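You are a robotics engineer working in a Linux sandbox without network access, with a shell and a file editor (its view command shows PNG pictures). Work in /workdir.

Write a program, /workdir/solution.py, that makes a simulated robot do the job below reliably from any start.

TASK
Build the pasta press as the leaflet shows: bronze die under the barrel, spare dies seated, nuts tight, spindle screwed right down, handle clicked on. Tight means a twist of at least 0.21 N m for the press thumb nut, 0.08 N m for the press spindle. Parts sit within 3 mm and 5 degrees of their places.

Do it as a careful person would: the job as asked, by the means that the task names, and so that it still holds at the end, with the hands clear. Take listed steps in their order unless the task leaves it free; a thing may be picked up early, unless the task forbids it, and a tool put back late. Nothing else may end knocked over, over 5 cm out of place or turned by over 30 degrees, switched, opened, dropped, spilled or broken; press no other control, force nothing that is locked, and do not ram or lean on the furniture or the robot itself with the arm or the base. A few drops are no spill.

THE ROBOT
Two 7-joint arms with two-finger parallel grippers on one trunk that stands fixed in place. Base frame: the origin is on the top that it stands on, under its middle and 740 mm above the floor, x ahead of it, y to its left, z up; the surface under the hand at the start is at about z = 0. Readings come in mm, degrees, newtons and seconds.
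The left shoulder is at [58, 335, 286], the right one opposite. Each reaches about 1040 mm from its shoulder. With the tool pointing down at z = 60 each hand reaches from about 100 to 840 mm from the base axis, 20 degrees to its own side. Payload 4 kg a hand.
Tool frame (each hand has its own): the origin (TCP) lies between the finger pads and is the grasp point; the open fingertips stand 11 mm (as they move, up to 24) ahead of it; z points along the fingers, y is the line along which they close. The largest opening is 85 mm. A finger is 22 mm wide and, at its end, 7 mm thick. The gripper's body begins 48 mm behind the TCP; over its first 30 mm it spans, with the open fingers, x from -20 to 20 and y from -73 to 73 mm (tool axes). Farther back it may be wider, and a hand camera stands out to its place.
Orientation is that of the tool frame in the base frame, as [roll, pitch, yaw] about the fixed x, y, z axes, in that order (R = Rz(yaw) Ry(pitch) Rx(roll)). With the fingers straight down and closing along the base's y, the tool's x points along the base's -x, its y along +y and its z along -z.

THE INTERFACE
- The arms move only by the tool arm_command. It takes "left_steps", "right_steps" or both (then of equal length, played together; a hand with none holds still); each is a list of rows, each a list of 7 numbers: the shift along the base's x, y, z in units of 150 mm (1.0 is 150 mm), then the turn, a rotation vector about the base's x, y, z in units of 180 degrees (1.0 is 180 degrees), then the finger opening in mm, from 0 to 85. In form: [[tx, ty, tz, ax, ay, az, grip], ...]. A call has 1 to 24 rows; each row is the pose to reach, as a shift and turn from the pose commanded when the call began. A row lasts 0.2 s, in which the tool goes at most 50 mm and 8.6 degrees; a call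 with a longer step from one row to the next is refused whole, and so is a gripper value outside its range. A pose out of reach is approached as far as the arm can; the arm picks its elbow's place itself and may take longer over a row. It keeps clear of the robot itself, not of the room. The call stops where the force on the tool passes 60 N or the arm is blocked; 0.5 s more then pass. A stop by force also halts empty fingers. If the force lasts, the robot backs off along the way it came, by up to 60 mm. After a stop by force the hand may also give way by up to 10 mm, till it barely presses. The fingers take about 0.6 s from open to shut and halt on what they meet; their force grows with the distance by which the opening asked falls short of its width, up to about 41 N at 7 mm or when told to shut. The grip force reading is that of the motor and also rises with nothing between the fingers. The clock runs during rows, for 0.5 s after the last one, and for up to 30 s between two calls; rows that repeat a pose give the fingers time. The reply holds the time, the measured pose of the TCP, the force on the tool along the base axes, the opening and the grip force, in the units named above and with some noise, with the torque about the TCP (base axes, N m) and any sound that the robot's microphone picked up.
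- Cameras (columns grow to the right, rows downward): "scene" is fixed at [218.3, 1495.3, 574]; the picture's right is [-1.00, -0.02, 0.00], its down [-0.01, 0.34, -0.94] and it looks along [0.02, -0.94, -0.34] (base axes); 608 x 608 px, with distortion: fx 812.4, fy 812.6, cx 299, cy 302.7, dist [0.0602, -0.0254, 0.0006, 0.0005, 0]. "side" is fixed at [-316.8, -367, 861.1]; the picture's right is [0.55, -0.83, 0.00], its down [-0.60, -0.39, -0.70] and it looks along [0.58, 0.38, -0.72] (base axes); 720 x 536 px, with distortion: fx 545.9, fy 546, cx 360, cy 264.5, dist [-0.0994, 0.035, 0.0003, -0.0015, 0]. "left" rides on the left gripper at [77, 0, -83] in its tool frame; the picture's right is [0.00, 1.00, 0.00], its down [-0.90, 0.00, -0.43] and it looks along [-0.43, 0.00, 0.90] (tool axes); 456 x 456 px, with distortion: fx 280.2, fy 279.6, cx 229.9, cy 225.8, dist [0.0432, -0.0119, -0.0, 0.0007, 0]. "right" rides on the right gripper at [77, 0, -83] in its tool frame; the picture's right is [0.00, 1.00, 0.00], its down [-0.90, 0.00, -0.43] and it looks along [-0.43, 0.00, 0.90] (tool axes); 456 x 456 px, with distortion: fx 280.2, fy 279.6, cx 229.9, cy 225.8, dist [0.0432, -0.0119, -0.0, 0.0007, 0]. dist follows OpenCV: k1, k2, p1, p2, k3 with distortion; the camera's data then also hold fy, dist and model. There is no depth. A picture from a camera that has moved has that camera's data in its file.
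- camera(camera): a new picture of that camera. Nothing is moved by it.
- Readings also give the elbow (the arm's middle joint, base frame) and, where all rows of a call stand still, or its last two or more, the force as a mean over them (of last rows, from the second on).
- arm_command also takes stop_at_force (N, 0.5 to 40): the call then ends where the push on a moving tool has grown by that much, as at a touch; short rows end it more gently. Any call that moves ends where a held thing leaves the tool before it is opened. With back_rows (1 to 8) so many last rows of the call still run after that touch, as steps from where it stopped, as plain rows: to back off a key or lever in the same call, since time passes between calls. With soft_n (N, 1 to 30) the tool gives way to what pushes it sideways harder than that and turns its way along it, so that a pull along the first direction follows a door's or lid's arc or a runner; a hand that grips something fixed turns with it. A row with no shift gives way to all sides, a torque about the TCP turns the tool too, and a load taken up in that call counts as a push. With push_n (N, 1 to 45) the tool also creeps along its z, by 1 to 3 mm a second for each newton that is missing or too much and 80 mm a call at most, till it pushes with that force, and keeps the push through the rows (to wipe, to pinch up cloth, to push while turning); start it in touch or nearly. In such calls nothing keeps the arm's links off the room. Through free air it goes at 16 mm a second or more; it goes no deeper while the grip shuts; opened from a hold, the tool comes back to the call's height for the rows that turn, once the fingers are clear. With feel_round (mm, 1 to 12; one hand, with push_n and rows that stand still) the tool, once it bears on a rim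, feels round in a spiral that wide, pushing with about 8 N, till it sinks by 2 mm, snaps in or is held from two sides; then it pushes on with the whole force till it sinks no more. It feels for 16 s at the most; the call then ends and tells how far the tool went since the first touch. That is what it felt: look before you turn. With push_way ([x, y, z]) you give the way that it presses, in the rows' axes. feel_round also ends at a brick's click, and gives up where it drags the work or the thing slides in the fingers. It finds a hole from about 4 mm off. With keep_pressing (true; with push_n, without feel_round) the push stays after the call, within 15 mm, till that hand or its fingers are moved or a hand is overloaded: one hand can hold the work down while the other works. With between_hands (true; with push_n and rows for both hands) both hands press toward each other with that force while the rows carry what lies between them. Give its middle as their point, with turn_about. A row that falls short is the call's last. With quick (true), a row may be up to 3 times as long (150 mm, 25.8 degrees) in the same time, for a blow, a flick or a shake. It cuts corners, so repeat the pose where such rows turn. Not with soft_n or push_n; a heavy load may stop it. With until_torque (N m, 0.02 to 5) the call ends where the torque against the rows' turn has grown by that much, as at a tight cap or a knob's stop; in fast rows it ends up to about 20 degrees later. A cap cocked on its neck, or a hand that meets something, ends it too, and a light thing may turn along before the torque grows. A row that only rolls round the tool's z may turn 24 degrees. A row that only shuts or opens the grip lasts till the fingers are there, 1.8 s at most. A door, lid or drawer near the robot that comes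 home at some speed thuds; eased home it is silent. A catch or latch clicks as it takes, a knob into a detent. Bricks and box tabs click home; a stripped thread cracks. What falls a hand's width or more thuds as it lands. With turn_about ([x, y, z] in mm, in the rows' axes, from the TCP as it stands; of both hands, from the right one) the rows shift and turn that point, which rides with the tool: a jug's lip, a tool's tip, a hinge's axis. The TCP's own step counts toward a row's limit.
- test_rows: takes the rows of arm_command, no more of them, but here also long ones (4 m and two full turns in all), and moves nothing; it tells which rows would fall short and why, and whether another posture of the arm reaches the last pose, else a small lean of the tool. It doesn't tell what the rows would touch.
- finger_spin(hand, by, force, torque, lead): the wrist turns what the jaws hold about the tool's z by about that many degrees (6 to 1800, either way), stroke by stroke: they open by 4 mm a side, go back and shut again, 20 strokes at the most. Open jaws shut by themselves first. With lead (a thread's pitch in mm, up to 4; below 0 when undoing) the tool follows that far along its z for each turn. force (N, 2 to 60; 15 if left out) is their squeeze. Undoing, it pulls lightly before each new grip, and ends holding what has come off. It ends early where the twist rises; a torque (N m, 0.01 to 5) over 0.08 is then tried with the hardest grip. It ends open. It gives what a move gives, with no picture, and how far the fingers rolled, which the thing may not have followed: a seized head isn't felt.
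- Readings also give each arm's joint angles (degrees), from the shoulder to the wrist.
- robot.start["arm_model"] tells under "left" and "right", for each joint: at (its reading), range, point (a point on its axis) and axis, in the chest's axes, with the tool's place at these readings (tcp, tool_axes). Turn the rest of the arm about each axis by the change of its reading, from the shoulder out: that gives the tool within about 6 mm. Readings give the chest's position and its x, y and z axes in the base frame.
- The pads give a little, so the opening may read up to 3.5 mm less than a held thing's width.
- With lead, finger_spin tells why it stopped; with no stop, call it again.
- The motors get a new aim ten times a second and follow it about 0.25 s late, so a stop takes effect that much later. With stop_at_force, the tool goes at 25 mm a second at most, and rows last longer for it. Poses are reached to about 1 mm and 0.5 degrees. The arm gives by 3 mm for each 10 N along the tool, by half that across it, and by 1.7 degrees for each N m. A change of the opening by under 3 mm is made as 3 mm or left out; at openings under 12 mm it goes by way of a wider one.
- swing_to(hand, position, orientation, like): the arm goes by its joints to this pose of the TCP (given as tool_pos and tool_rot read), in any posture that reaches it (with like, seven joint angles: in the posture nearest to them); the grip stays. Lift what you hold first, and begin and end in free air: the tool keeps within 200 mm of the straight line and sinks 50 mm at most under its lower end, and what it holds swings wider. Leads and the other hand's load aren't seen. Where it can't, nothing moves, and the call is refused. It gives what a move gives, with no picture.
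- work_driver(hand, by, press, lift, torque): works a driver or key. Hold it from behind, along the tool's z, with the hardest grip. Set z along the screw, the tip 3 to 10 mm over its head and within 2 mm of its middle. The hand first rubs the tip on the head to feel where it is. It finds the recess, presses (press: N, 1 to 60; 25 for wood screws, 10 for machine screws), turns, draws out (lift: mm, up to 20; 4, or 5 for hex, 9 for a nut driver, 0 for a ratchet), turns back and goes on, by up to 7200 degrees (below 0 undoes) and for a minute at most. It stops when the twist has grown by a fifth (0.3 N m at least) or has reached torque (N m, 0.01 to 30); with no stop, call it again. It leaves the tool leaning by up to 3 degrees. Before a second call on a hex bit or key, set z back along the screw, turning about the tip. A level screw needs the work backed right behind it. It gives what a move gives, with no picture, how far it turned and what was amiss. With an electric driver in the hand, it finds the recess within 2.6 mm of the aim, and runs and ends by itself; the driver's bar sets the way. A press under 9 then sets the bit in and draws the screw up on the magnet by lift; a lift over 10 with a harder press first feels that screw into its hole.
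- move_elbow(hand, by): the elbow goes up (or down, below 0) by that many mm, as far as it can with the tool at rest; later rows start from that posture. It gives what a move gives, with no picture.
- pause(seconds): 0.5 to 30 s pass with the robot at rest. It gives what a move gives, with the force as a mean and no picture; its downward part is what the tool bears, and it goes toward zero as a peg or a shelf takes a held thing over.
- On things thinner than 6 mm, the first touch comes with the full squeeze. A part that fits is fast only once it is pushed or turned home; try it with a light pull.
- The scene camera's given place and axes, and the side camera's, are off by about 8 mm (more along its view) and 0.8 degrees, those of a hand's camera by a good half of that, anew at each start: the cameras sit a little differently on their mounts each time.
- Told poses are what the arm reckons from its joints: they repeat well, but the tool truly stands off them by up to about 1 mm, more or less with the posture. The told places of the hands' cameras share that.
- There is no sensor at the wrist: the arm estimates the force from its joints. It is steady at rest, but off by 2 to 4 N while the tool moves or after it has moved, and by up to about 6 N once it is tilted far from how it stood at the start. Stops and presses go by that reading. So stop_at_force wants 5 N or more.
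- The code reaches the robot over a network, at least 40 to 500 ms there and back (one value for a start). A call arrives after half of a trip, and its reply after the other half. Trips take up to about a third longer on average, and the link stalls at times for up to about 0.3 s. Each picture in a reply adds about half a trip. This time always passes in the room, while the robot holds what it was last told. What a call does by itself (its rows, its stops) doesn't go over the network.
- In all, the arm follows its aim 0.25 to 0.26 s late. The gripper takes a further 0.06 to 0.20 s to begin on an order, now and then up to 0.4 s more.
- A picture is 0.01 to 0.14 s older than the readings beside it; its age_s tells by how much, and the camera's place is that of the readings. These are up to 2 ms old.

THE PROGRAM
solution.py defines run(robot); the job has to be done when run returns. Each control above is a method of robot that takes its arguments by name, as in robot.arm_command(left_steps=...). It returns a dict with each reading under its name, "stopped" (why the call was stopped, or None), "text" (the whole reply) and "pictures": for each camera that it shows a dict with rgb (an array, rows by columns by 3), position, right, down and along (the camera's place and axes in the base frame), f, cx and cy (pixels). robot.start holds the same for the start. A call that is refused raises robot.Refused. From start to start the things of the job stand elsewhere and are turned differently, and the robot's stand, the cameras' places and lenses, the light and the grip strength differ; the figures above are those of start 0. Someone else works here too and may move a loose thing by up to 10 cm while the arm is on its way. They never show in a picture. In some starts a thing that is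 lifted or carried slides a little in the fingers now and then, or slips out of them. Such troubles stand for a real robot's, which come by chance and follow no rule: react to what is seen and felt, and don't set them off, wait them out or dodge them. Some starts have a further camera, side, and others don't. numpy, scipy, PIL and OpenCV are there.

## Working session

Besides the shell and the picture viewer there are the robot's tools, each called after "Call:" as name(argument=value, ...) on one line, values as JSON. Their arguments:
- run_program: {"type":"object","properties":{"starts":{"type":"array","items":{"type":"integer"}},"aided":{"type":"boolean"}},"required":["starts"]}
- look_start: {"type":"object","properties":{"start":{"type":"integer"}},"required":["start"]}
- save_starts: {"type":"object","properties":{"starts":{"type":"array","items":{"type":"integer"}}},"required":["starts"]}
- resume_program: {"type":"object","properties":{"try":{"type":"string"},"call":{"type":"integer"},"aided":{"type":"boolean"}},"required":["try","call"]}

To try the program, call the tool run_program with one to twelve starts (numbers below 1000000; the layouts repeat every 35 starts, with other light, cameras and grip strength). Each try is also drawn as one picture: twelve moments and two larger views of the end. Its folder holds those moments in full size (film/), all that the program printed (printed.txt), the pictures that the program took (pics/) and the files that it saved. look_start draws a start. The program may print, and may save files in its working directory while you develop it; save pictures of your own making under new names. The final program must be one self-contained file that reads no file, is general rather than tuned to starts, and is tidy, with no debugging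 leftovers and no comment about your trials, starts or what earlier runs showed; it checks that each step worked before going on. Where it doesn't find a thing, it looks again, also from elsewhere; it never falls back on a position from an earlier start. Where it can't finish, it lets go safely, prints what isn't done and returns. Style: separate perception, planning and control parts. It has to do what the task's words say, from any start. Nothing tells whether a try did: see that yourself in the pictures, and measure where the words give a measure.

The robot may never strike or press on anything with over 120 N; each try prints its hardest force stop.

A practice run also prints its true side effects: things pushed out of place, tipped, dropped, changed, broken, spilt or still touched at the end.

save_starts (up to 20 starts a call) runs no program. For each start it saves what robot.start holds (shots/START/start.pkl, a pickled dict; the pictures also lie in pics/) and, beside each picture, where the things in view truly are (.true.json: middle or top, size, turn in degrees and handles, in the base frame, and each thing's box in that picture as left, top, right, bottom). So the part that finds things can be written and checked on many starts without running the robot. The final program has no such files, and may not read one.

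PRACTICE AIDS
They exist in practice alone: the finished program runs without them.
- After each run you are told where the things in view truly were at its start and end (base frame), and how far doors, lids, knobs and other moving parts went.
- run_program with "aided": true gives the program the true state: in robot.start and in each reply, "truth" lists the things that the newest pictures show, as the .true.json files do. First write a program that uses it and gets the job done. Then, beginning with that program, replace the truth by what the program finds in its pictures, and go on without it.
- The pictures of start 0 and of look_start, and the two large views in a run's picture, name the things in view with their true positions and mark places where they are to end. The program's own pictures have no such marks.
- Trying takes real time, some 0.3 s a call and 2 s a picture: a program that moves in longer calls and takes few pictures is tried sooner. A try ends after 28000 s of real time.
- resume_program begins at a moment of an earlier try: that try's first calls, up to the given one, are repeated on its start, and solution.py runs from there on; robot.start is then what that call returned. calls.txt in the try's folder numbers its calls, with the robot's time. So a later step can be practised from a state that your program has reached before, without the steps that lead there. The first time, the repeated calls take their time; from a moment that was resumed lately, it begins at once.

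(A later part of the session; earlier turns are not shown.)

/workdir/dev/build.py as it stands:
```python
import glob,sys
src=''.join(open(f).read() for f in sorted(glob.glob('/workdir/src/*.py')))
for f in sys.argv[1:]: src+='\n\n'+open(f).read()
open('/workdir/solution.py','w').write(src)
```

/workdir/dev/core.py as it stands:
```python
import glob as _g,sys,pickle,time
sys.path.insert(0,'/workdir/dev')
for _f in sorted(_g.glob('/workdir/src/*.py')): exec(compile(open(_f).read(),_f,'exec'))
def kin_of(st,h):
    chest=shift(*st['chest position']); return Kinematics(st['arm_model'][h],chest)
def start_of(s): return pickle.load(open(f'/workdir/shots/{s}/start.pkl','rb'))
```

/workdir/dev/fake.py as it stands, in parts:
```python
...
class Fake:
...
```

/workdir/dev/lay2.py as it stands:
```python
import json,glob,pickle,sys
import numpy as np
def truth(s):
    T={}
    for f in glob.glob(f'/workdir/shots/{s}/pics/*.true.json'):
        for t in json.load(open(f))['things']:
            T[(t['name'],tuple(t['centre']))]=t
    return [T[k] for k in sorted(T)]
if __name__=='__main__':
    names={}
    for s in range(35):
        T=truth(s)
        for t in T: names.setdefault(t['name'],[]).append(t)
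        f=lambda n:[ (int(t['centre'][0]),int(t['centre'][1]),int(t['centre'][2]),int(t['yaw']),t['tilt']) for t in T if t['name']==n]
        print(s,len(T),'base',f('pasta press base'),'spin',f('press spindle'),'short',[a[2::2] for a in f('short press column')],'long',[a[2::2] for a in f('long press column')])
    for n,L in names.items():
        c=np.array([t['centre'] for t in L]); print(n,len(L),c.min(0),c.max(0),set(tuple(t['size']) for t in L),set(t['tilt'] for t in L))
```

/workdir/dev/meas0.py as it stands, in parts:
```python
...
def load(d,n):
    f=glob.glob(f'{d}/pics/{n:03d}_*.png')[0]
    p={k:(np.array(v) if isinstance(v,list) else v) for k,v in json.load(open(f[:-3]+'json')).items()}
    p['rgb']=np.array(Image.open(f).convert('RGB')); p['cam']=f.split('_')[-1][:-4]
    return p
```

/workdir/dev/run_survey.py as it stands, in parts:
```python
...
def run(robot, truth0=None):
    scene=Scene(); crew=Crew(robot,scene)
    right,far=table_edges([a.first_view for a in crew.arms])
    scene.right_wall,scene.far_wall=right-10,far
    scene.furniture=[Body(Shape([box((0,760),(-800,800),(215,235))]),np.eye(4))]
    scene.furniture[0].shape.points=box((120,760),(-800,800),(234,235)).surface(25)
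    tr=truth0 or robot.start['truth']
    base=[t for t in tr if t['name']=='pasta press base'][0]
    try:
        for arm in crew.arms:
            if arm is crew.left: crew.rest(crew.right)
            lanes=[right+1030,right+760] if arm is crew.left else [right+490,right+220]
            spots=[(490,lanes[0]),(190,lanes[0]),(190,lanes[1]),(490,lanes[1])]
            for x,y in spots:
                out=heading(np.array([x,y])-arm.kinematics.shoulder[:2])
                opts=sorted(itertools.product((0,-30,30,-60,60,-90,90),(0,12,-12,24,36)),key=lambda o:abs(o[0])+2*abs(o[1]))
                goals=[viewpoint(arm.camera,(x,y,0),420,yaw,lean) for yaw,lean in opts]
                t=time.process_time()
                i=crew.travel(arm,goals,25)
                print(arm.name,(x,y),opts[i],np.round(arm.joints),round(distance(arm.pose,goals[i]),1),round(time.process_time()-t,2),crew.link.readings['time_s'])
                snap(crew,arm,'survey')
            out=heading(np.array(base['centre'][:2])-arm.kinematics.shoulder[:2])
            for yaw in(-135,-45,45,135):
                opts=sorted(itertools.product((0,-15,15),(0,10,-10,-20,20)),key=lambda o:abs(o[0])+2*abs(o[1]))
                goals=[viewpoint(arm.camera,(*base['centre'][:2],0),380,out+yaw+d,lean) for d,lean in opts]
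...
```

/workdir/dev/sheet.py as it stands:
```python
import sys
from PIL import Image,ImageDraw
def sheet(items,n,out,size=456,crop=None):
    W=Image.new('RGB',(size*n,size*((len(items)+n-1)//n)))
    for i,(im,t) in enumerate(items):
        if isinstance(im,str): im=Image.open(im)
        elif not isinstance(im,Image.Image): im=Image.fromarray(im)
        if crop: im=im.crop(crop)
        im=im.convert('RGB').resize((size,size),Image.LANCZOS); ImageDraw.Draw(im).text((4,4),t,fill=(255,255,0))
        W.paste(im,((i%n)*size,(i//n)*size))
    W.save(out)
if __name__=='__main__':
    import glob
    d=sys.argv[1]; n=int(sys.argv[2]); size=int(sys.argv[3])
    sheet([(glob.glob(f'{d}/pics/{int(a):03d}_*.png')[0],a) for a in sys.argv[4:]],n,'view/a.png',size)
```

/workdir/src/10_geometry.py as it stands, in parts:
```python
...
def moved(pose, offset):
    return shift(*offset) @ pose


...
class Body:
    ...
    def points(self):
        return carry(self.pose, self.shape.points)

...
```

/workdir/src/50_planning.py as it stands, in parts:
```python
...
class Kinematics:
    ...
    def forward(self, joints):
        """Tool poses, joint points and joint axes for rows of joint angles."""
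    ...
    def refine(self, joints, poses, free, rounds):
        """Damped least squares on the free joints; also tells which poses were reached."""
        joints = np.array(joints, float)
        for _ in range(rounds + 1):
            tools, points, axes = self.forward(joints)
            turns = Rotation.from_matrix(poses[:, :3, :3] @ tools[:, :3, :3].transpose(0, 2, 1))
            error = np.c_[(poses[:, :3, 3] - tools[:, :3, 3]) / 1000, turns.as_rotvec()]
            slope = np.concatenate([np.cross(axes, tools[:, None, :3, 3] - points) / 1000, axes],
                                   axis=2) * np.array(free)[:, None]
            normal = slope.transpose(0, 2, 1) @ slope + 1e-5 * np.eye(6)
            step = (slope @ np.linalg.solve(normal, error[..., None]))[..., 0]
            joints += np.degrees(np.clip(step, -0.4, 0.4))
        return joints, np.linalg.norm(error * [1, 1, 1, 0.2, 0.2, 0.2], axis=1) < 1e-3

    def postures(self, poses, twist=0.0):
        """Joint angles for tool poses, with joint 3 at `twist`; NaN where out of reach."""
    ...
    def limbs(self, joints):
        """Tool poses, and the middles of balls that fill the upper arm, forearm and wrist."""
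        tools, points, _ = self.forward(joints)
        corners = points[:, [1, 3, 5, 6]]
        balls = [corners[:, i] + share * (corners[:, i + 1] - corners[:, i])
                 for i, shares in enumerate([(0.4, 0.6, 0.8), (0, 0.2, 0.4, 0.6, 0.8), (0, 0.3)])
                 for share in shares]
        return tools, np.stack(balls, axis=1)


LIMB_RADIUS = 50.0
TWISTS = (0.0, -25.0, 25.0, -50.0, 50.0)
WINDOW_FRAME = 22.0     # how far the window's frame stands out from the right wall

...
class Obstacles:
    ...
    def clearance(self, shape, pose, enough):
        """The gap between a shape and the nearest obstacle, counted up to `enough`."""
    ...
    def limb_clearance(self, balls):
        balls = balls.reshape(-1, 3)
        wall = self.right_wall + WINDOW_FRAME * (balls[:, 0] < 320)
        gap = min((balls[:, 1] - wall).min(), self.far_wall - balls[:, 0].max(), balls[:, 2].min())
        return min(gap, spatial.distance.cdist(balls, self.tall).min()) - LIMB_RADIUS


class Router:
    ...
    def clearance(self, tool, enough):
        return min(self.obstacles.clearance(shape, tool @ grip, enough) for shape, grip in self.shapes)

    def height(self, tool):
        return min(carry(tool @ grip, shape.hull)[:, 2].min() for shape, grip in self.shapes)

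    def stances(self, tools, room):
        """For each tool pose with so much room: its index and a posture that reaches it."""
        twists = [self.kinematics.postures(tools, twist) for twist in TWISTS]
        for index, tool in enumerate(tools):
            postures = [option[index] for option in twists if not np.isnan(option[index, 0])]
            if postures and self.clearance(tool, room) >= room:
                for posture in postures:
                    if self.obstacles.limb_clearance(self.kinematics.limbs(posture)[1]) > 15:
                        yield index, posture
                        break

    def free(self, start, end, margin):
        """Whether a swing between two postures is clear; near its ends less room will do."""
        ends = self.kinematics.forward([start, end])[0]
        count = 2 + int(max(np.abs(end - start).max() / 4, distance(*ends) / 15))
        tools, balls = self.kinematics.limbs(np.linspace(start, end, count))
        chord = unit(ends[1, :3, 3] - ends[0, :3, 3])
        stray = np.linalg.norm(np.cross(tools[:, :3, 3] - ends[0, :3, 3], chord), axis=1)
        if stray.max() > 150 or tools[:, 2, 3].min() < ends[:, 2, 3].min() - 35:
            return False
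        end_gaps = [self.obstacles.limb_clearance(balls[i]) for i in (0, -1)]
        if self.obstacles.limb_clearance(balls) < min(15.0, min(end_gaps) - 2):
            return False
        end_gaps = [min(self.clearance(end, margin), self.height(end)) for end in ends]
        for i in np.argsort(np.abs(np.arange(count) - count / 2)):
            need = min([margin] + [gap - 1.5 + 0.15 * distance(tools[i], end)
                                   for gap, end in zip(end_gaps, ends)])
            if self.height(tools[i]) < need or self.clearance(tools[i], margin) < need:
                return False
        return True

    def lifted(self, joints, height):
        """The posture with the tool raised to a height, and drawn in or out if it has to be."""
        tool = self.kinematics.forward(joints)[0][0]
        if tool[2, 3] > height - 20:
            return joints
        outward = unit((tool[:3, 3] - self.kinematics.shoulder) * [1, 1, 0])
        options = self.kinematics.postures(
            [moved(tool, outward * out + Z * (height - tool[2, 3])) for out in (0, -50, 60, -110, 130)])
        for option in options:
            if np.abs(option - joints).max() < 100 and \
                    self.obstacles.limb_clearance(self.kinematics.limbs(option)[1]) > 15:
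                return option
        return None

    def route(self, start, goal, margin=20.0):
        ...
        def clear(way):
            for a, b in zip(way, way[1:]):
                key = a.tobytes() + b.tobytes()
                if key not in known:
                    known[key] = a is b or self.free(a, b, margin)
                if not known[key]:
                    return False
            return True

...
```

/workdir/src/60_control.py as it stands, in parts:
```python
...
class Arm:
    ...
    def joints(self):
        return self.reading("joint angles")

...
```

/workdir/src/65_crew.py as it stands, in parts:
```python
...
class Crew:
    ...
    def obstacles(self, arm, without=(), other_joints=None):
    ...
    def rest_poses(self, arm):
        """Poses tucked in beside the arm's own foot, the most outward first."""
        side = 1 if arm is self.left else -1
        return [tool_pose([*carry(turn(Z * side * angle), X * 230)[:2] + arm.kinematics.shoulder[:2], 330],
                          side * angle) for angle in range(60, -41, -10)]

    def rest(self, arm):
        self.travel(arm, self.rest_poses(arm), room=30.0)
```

View /workdir/view/m.png

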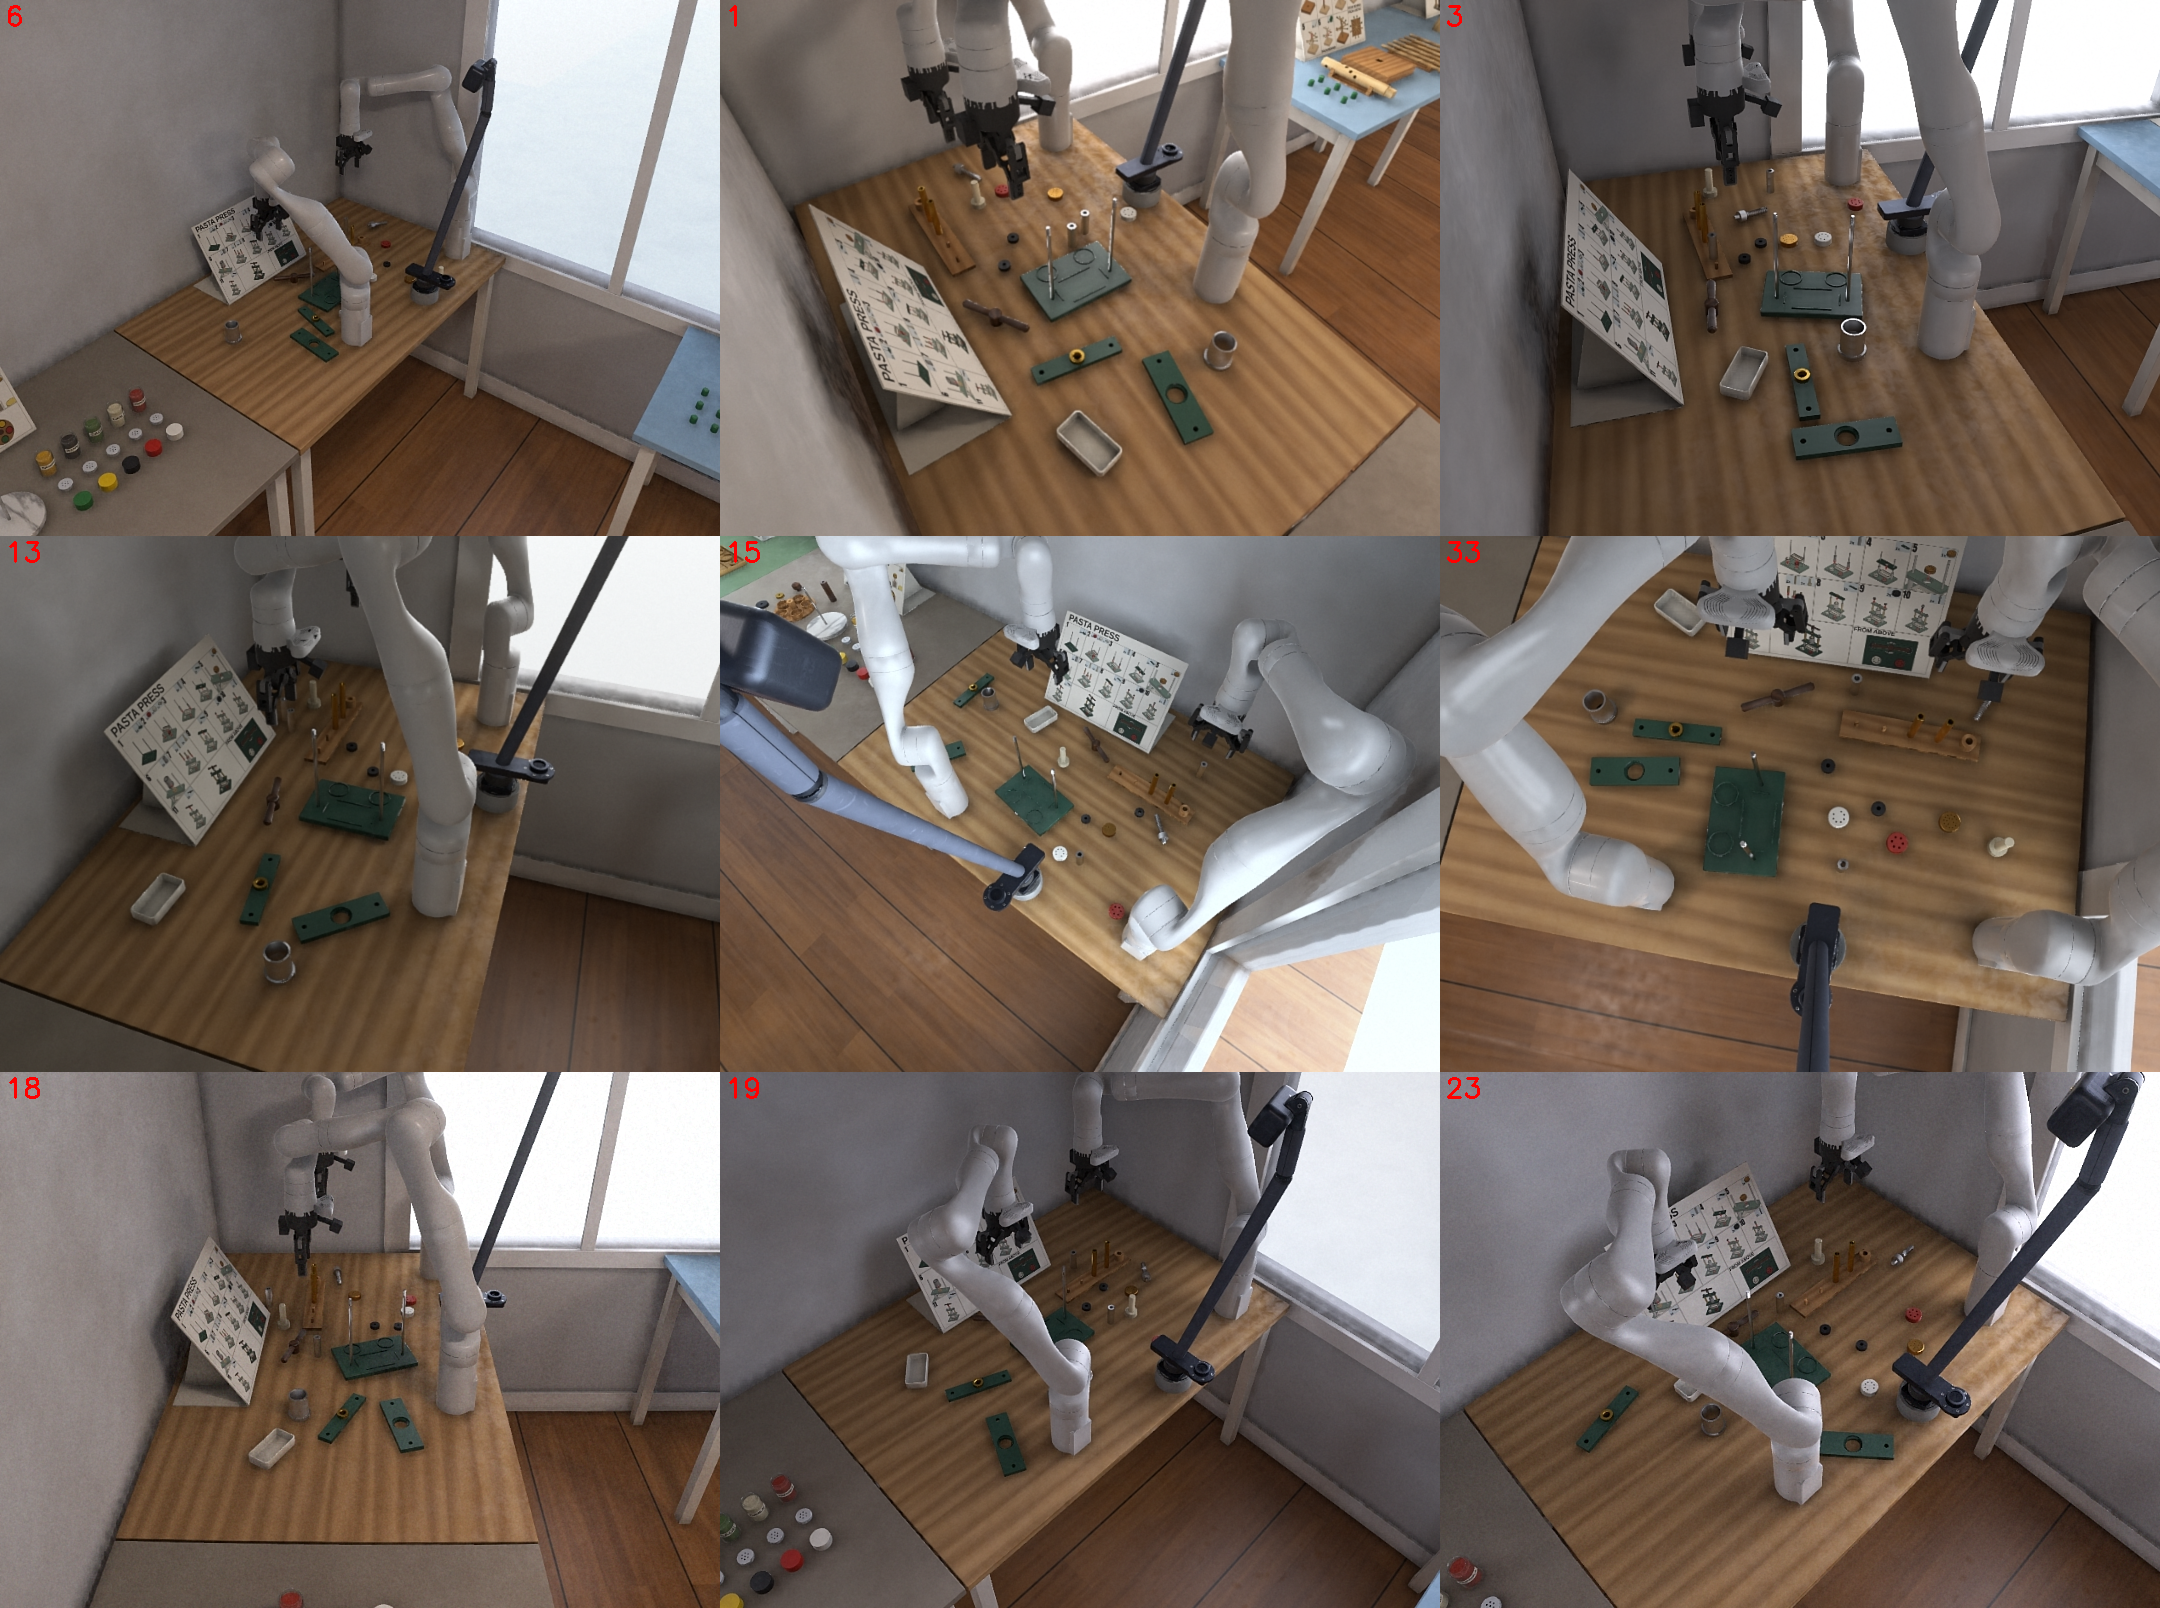

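```bash
cd /workdir; cat > dev/t3.py <<'E'
exec(open('/workdir/dev/core.py').read()); exec(open('/workdir/dev/fake.py').read()); exec(open('/workdir/dev/run_survey.py').read())
from lay2 import truth
f=Fake(6); run(f,truth(6))
for l in f.log[10:15]: print(l, np.round(f.k[l[1]].forward(l[3])[1][0,3]))
L=pickle.load(open('runs/009_start6/log.pkl','rb'))
print(L['start']['right_joint angles'],L['start']['right_elbow'])
E
python3 dev/t3.py | tail -6; ls runs/009_start6/pics runs/009_start24/pics | head -80; python3 dev/sheet.py runs/009_start24 4 456 1 2 3 4 9 10 11 12 5 6 7 8
```

```text
('swing', 'left', array([171., 533., 330.]), array([-62., -11.,   0., 112.,  -0.,  79.,   2.])) [ 17. 262. 699.]
('swing', 'right', array([496.,  65., 330.]), array([ 42.,  41.,   0.,  42.,  -0.,  97., -42.])) [ 269. -149.  603.]
('swing', 'right', array([196.,  65., 330.]), array([ 71.,  15.,   0.,  85.,   0.,  80., -71.])) [ 100. -229.  692.]
('swing', 'right', array([258., -63., 529.]), array([ 42., -11., -12.,  79.,   3.,  89.,  18.])) [   3. -389.  699.]
('swing', 'right', array([ 196., -205.,  330.]), array([  2., -20., -25., 115.,  -8.,  83., -25.])) [ -86. -341.  680.]
[1.5, 20.6, -38.2, 81.1, 12.7, 82.6, 140.5] [205.0, -333.1, 681.0]
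runs/009_start24/pics:
000_left.json
000_left.png
000_right.json
000_right.png
000_scene.json
000_scene.png
000_side.json
000_side.png
008_left.json
008_left.png
012_left.json
012_left.png
016_left.json
016_left.png
020_left.json
020_left.png
025_left.json
025_left.png
030_left.json
030_left.png
035_left.json
035_left.png
040_left.json
040_left.png
045_right.json
045_right.png
049_right.json
049_right.png
053_right.json
053_right.png
057_right.json
057_right.png
062_right.json
062_right.png
067_right.json
067_right.png
072_right.json
072_right.png
077_right.json
077_right.png

runs/009_start6/pics:
000_left.json
000_left.png
000_right.json
000_right.png
000_scene.json
000_scene.png
000_side.json
000_side.png
007_left.json
007_left.png
011_left.json
011_left.png
015_left.json
015_left.png
019_left.json
019_left.png
024_left.json
024_left.png
029_left.json
029_left.png
034_left.json
034_left.png
039_left.json
039_left.png
045_right.json
045_right.png
048_right.json
048_right.pngTraceback (most recent call last):
  File "/workdir/dev/sheet.py", line 15, in <module>
    sheet([(glob.glob(f'{d}/pics/{int(a):03d}_*.png')[0],a) for a in sys.argv[4:]],n,'view/a.png',size)
            ~~~~~~~~~~~~~~~~~~~~~~~~~~~~~~~~~~~~~~~~~^^^
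IndexError: list index out of range
```

View /workdir/view/a.png

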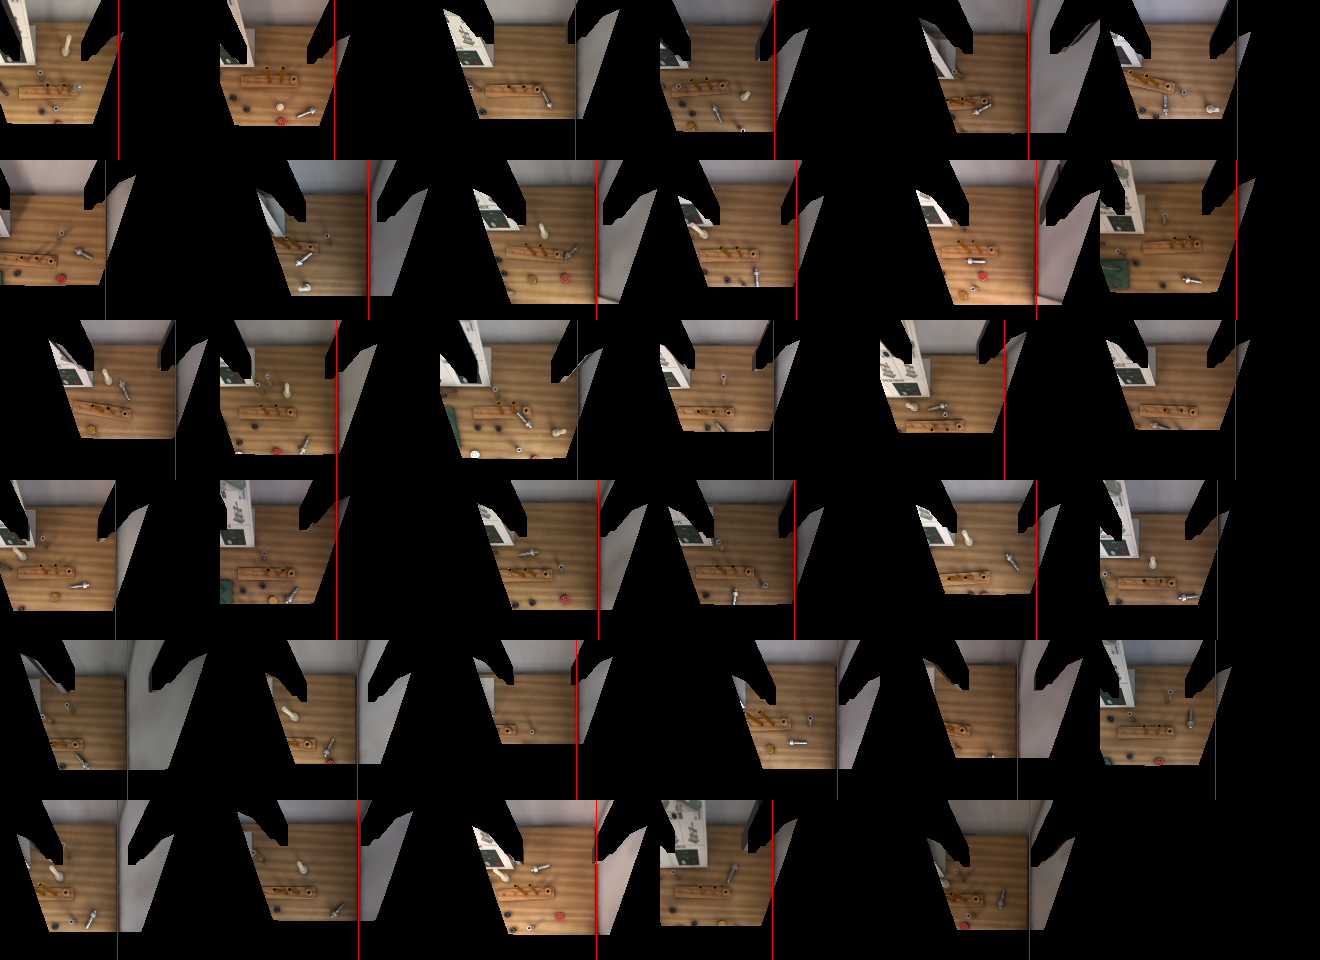

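```bash
cd /workdir; python3 - <<'E'
p='/workdir/src/50_planning.py'
s=open(p).read()
s=s.replace('''        tools, points, _ = self.forward(joints)
        corners = points[:, [1, 3, 5, 6]]
        balls = [corners[:, i] + share * (corners[:, i + 1] - corners[:, i])
                 for i, shares in enumerate([(0.4, 0.6, 0.8), (0, 0.2, 0.4, 0.6, 0.8), (0, 0.3)])
                 for share in shares]
''','''        tools, points, axes = self.forward(joints)
        corners = points[:, [1, 3, 5, 6]]
        balls = [corners[:, i] + share * (corners[:, i + 1] - corners[:, i])
                 for i, shares in enumerate([(0.4, 0.6, 0.8), (0.2, 0.4, 0.6, 0.8), (0, 0.3)])
                 for share in shares]
        balls += [points[:, 3] + side * axes[:, 3] for side in (-25, 25)]
''')
s=s.replace('''    def lifted(self, joints, height):''','''    def roomy(self, joints, margin):
        (tool,), balls = self.kinematics.limbs(joints)
        return self.obstacles.limb_clearance(balls) > LIMB_ROOM and \\
            min(self.height(tool), self.clearance(tool, margin)) >= margin

    def lifted(self, joints, height):''')
s=s.replace('''                    known[key] = a is b or self.free(a, b, margin)''','''                    known[key] = a is b or ((b is goal or self.roomy(b, margin))
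                                            and self.free(a, b, margin))''')
s=s.replace("[1]) > 15:","[1]) > LIMB_ROOM:").replace("< min(15.0, min(end_gaps) - 2)","< min(LIMB_ROOM, min(end_gaps)) - 5")
s=s.replace("LIMB_RADIUS = 50.0\n","LIMB_RADIUS = 48.0\nLIMB_ROOM = 15.0\n")
s=s.replace('''        options = self.kinematics.postures(
            [moved(tool, outward * out + Z * (height - tool[2, 3])) for out in (0, -50, 60, -110, 130)])
''','''        options = self.kinematics.postures(
            [moved(tool, outward * out + Z * (height - tool[2, 3])) for out in (0, -50, 60, -110, 130)],
            joints[2])
''')
open(p,'w').write(s)
p='/workdir/dev/sheet.py'
s=open(p).read()
s=s[:s.index("    sheet([(glob")]+'''    files=[f for f in sorted(glob.glob(f'{d}/pics/*.png')) if 'scene' not in f and 'side' not in f]
    idx=[i for a in sys.argv[4:] for i in (range(int(a.split(':')[0]),min(len(files),int(a.split(':')[1]))) if ':' in a else [int(a)])]
    sheet([(files[i],f'{i} '+files[i].split('/')[-1][:-4]) for i in idx],n,'view/a.png',size); print(len(files))
'''
open(p,'w').write(s)
E
python3 dev/dry.py 6 | tail -9;  python3 dev/sheet.py runs/009_start24 4 456 2:6 10:18
```

```text
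START 6
TROUBLE the right arm finds no way
0 swings
18
```

View /workdir/view/a.png

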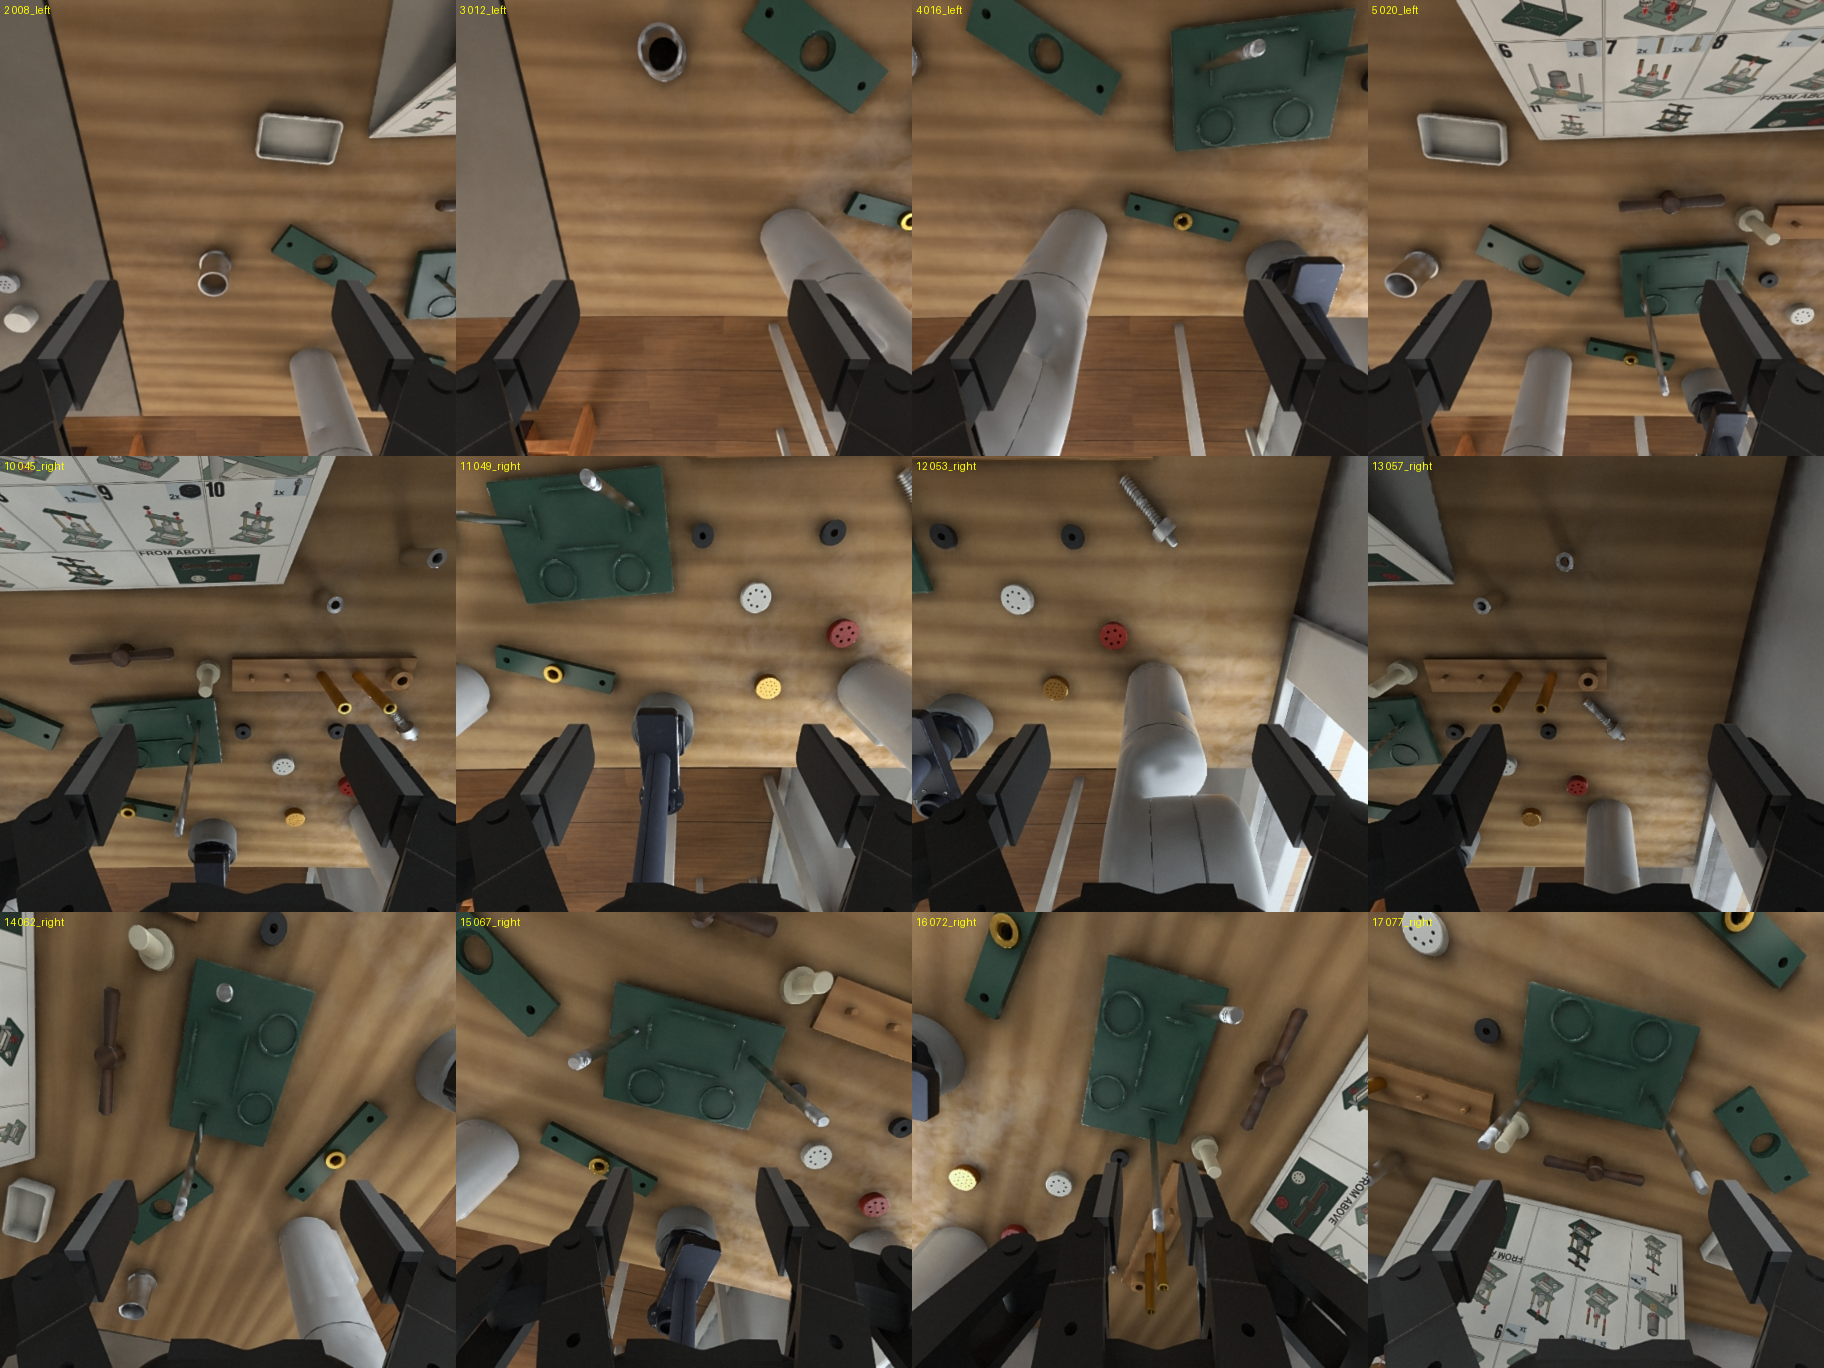

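```bash
cd /workdir; python3 - <<'E'
p='/workdir/src/50_planning.py'
s=open(p).read()
s=s.replace("WINDOW_FRAME = 22.0 ","WINDOW_FRAME = 12.0 ").replace("LIMB_ROOM = 15.0","LIMB_ROOM = 12.0").replace("(balls[:, 0] < 320)","(balls[:, 0] < 300)")
open(p,'w').write(s)
p='/workdir/src/65_crew.py'
s=open(p).read()
s=s.replace('''X * 230)[:2] + arm.kinematics.shoulder[:2], 330],
                          side * angle) for angle in range(60, -41, -10)]''','''X * out)[:2] + arm.kinematics.shoulder[:2], 330],
                          side * angle) for out in (230, 300) for angle in range(60, -21, -10)]''').replace("room=30.0","room=20.0")
open(p,'w').write(s)
E
sed -i 's/right-10,far/right-12,far/; s/for yaw,lean in opts\]/for yaw,lean in opts]+[viewpoint(arm.camera,(x+90,y,0),420,yaw,lean) for yaw,lean in opts]; opts=opts*2/' dev/run_survey.py
python3 dev/dry.py 6 | tail -9; python3 dev/dry.py $(seq 0 34) | grep -E "TROUBLE|swings" | sort | uniq -c; python3 dev/build.py dev/run_survey.py
```

```text
right (490, np.float64(65.0)) (0, 0) [ 42.  41.   0.  42.  -0.  97. -42.] 0.2 0.03 0.0
right (190, np.float64(65.0)) (0, 0) [ 71.  15.   0.  85.   0.  80. -71.] 0.1 0.03 0.0
right (190, np.float64(-205.0)) (0, 0) [  2. -20. -25. 115.  -8.  83. -25.] 0.1 0.26 0.0
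right (490, np.float64(-205.0)) (0, 0) [ 16.  20.   0.  78.   0.  82. -16.] 0.2 0.03 0.0
right cal -135 (0, 0) [  67.   37.    0.   57.   -0.   86. -135.] 0.1 0.0
right cal -45 (0, 0) [ 67.  36.   0.  58.  -0.  86. -45.] 0.1 0.0
right cal 45 (0, 0) [67. 36.  0. 58. -0. 85. 45.] 0.1 0.0
right cal 135 (0, 0) [ 67.  37.   0.  58.  -0.  86. 135.] 0.1 0.0
23 swings
      9 19 swings
     15 20 swings
      5 21 swings
      2 22 swings
      3 23 swings
      1 24 swings
```

```bash
cd /workdir; sed -i 's/^\( *\)print(arm.name/\1(arm.name/' dev/run_survey.py; python3 dev/build.py dev/run_survey.py
```

```text
(no output)
```

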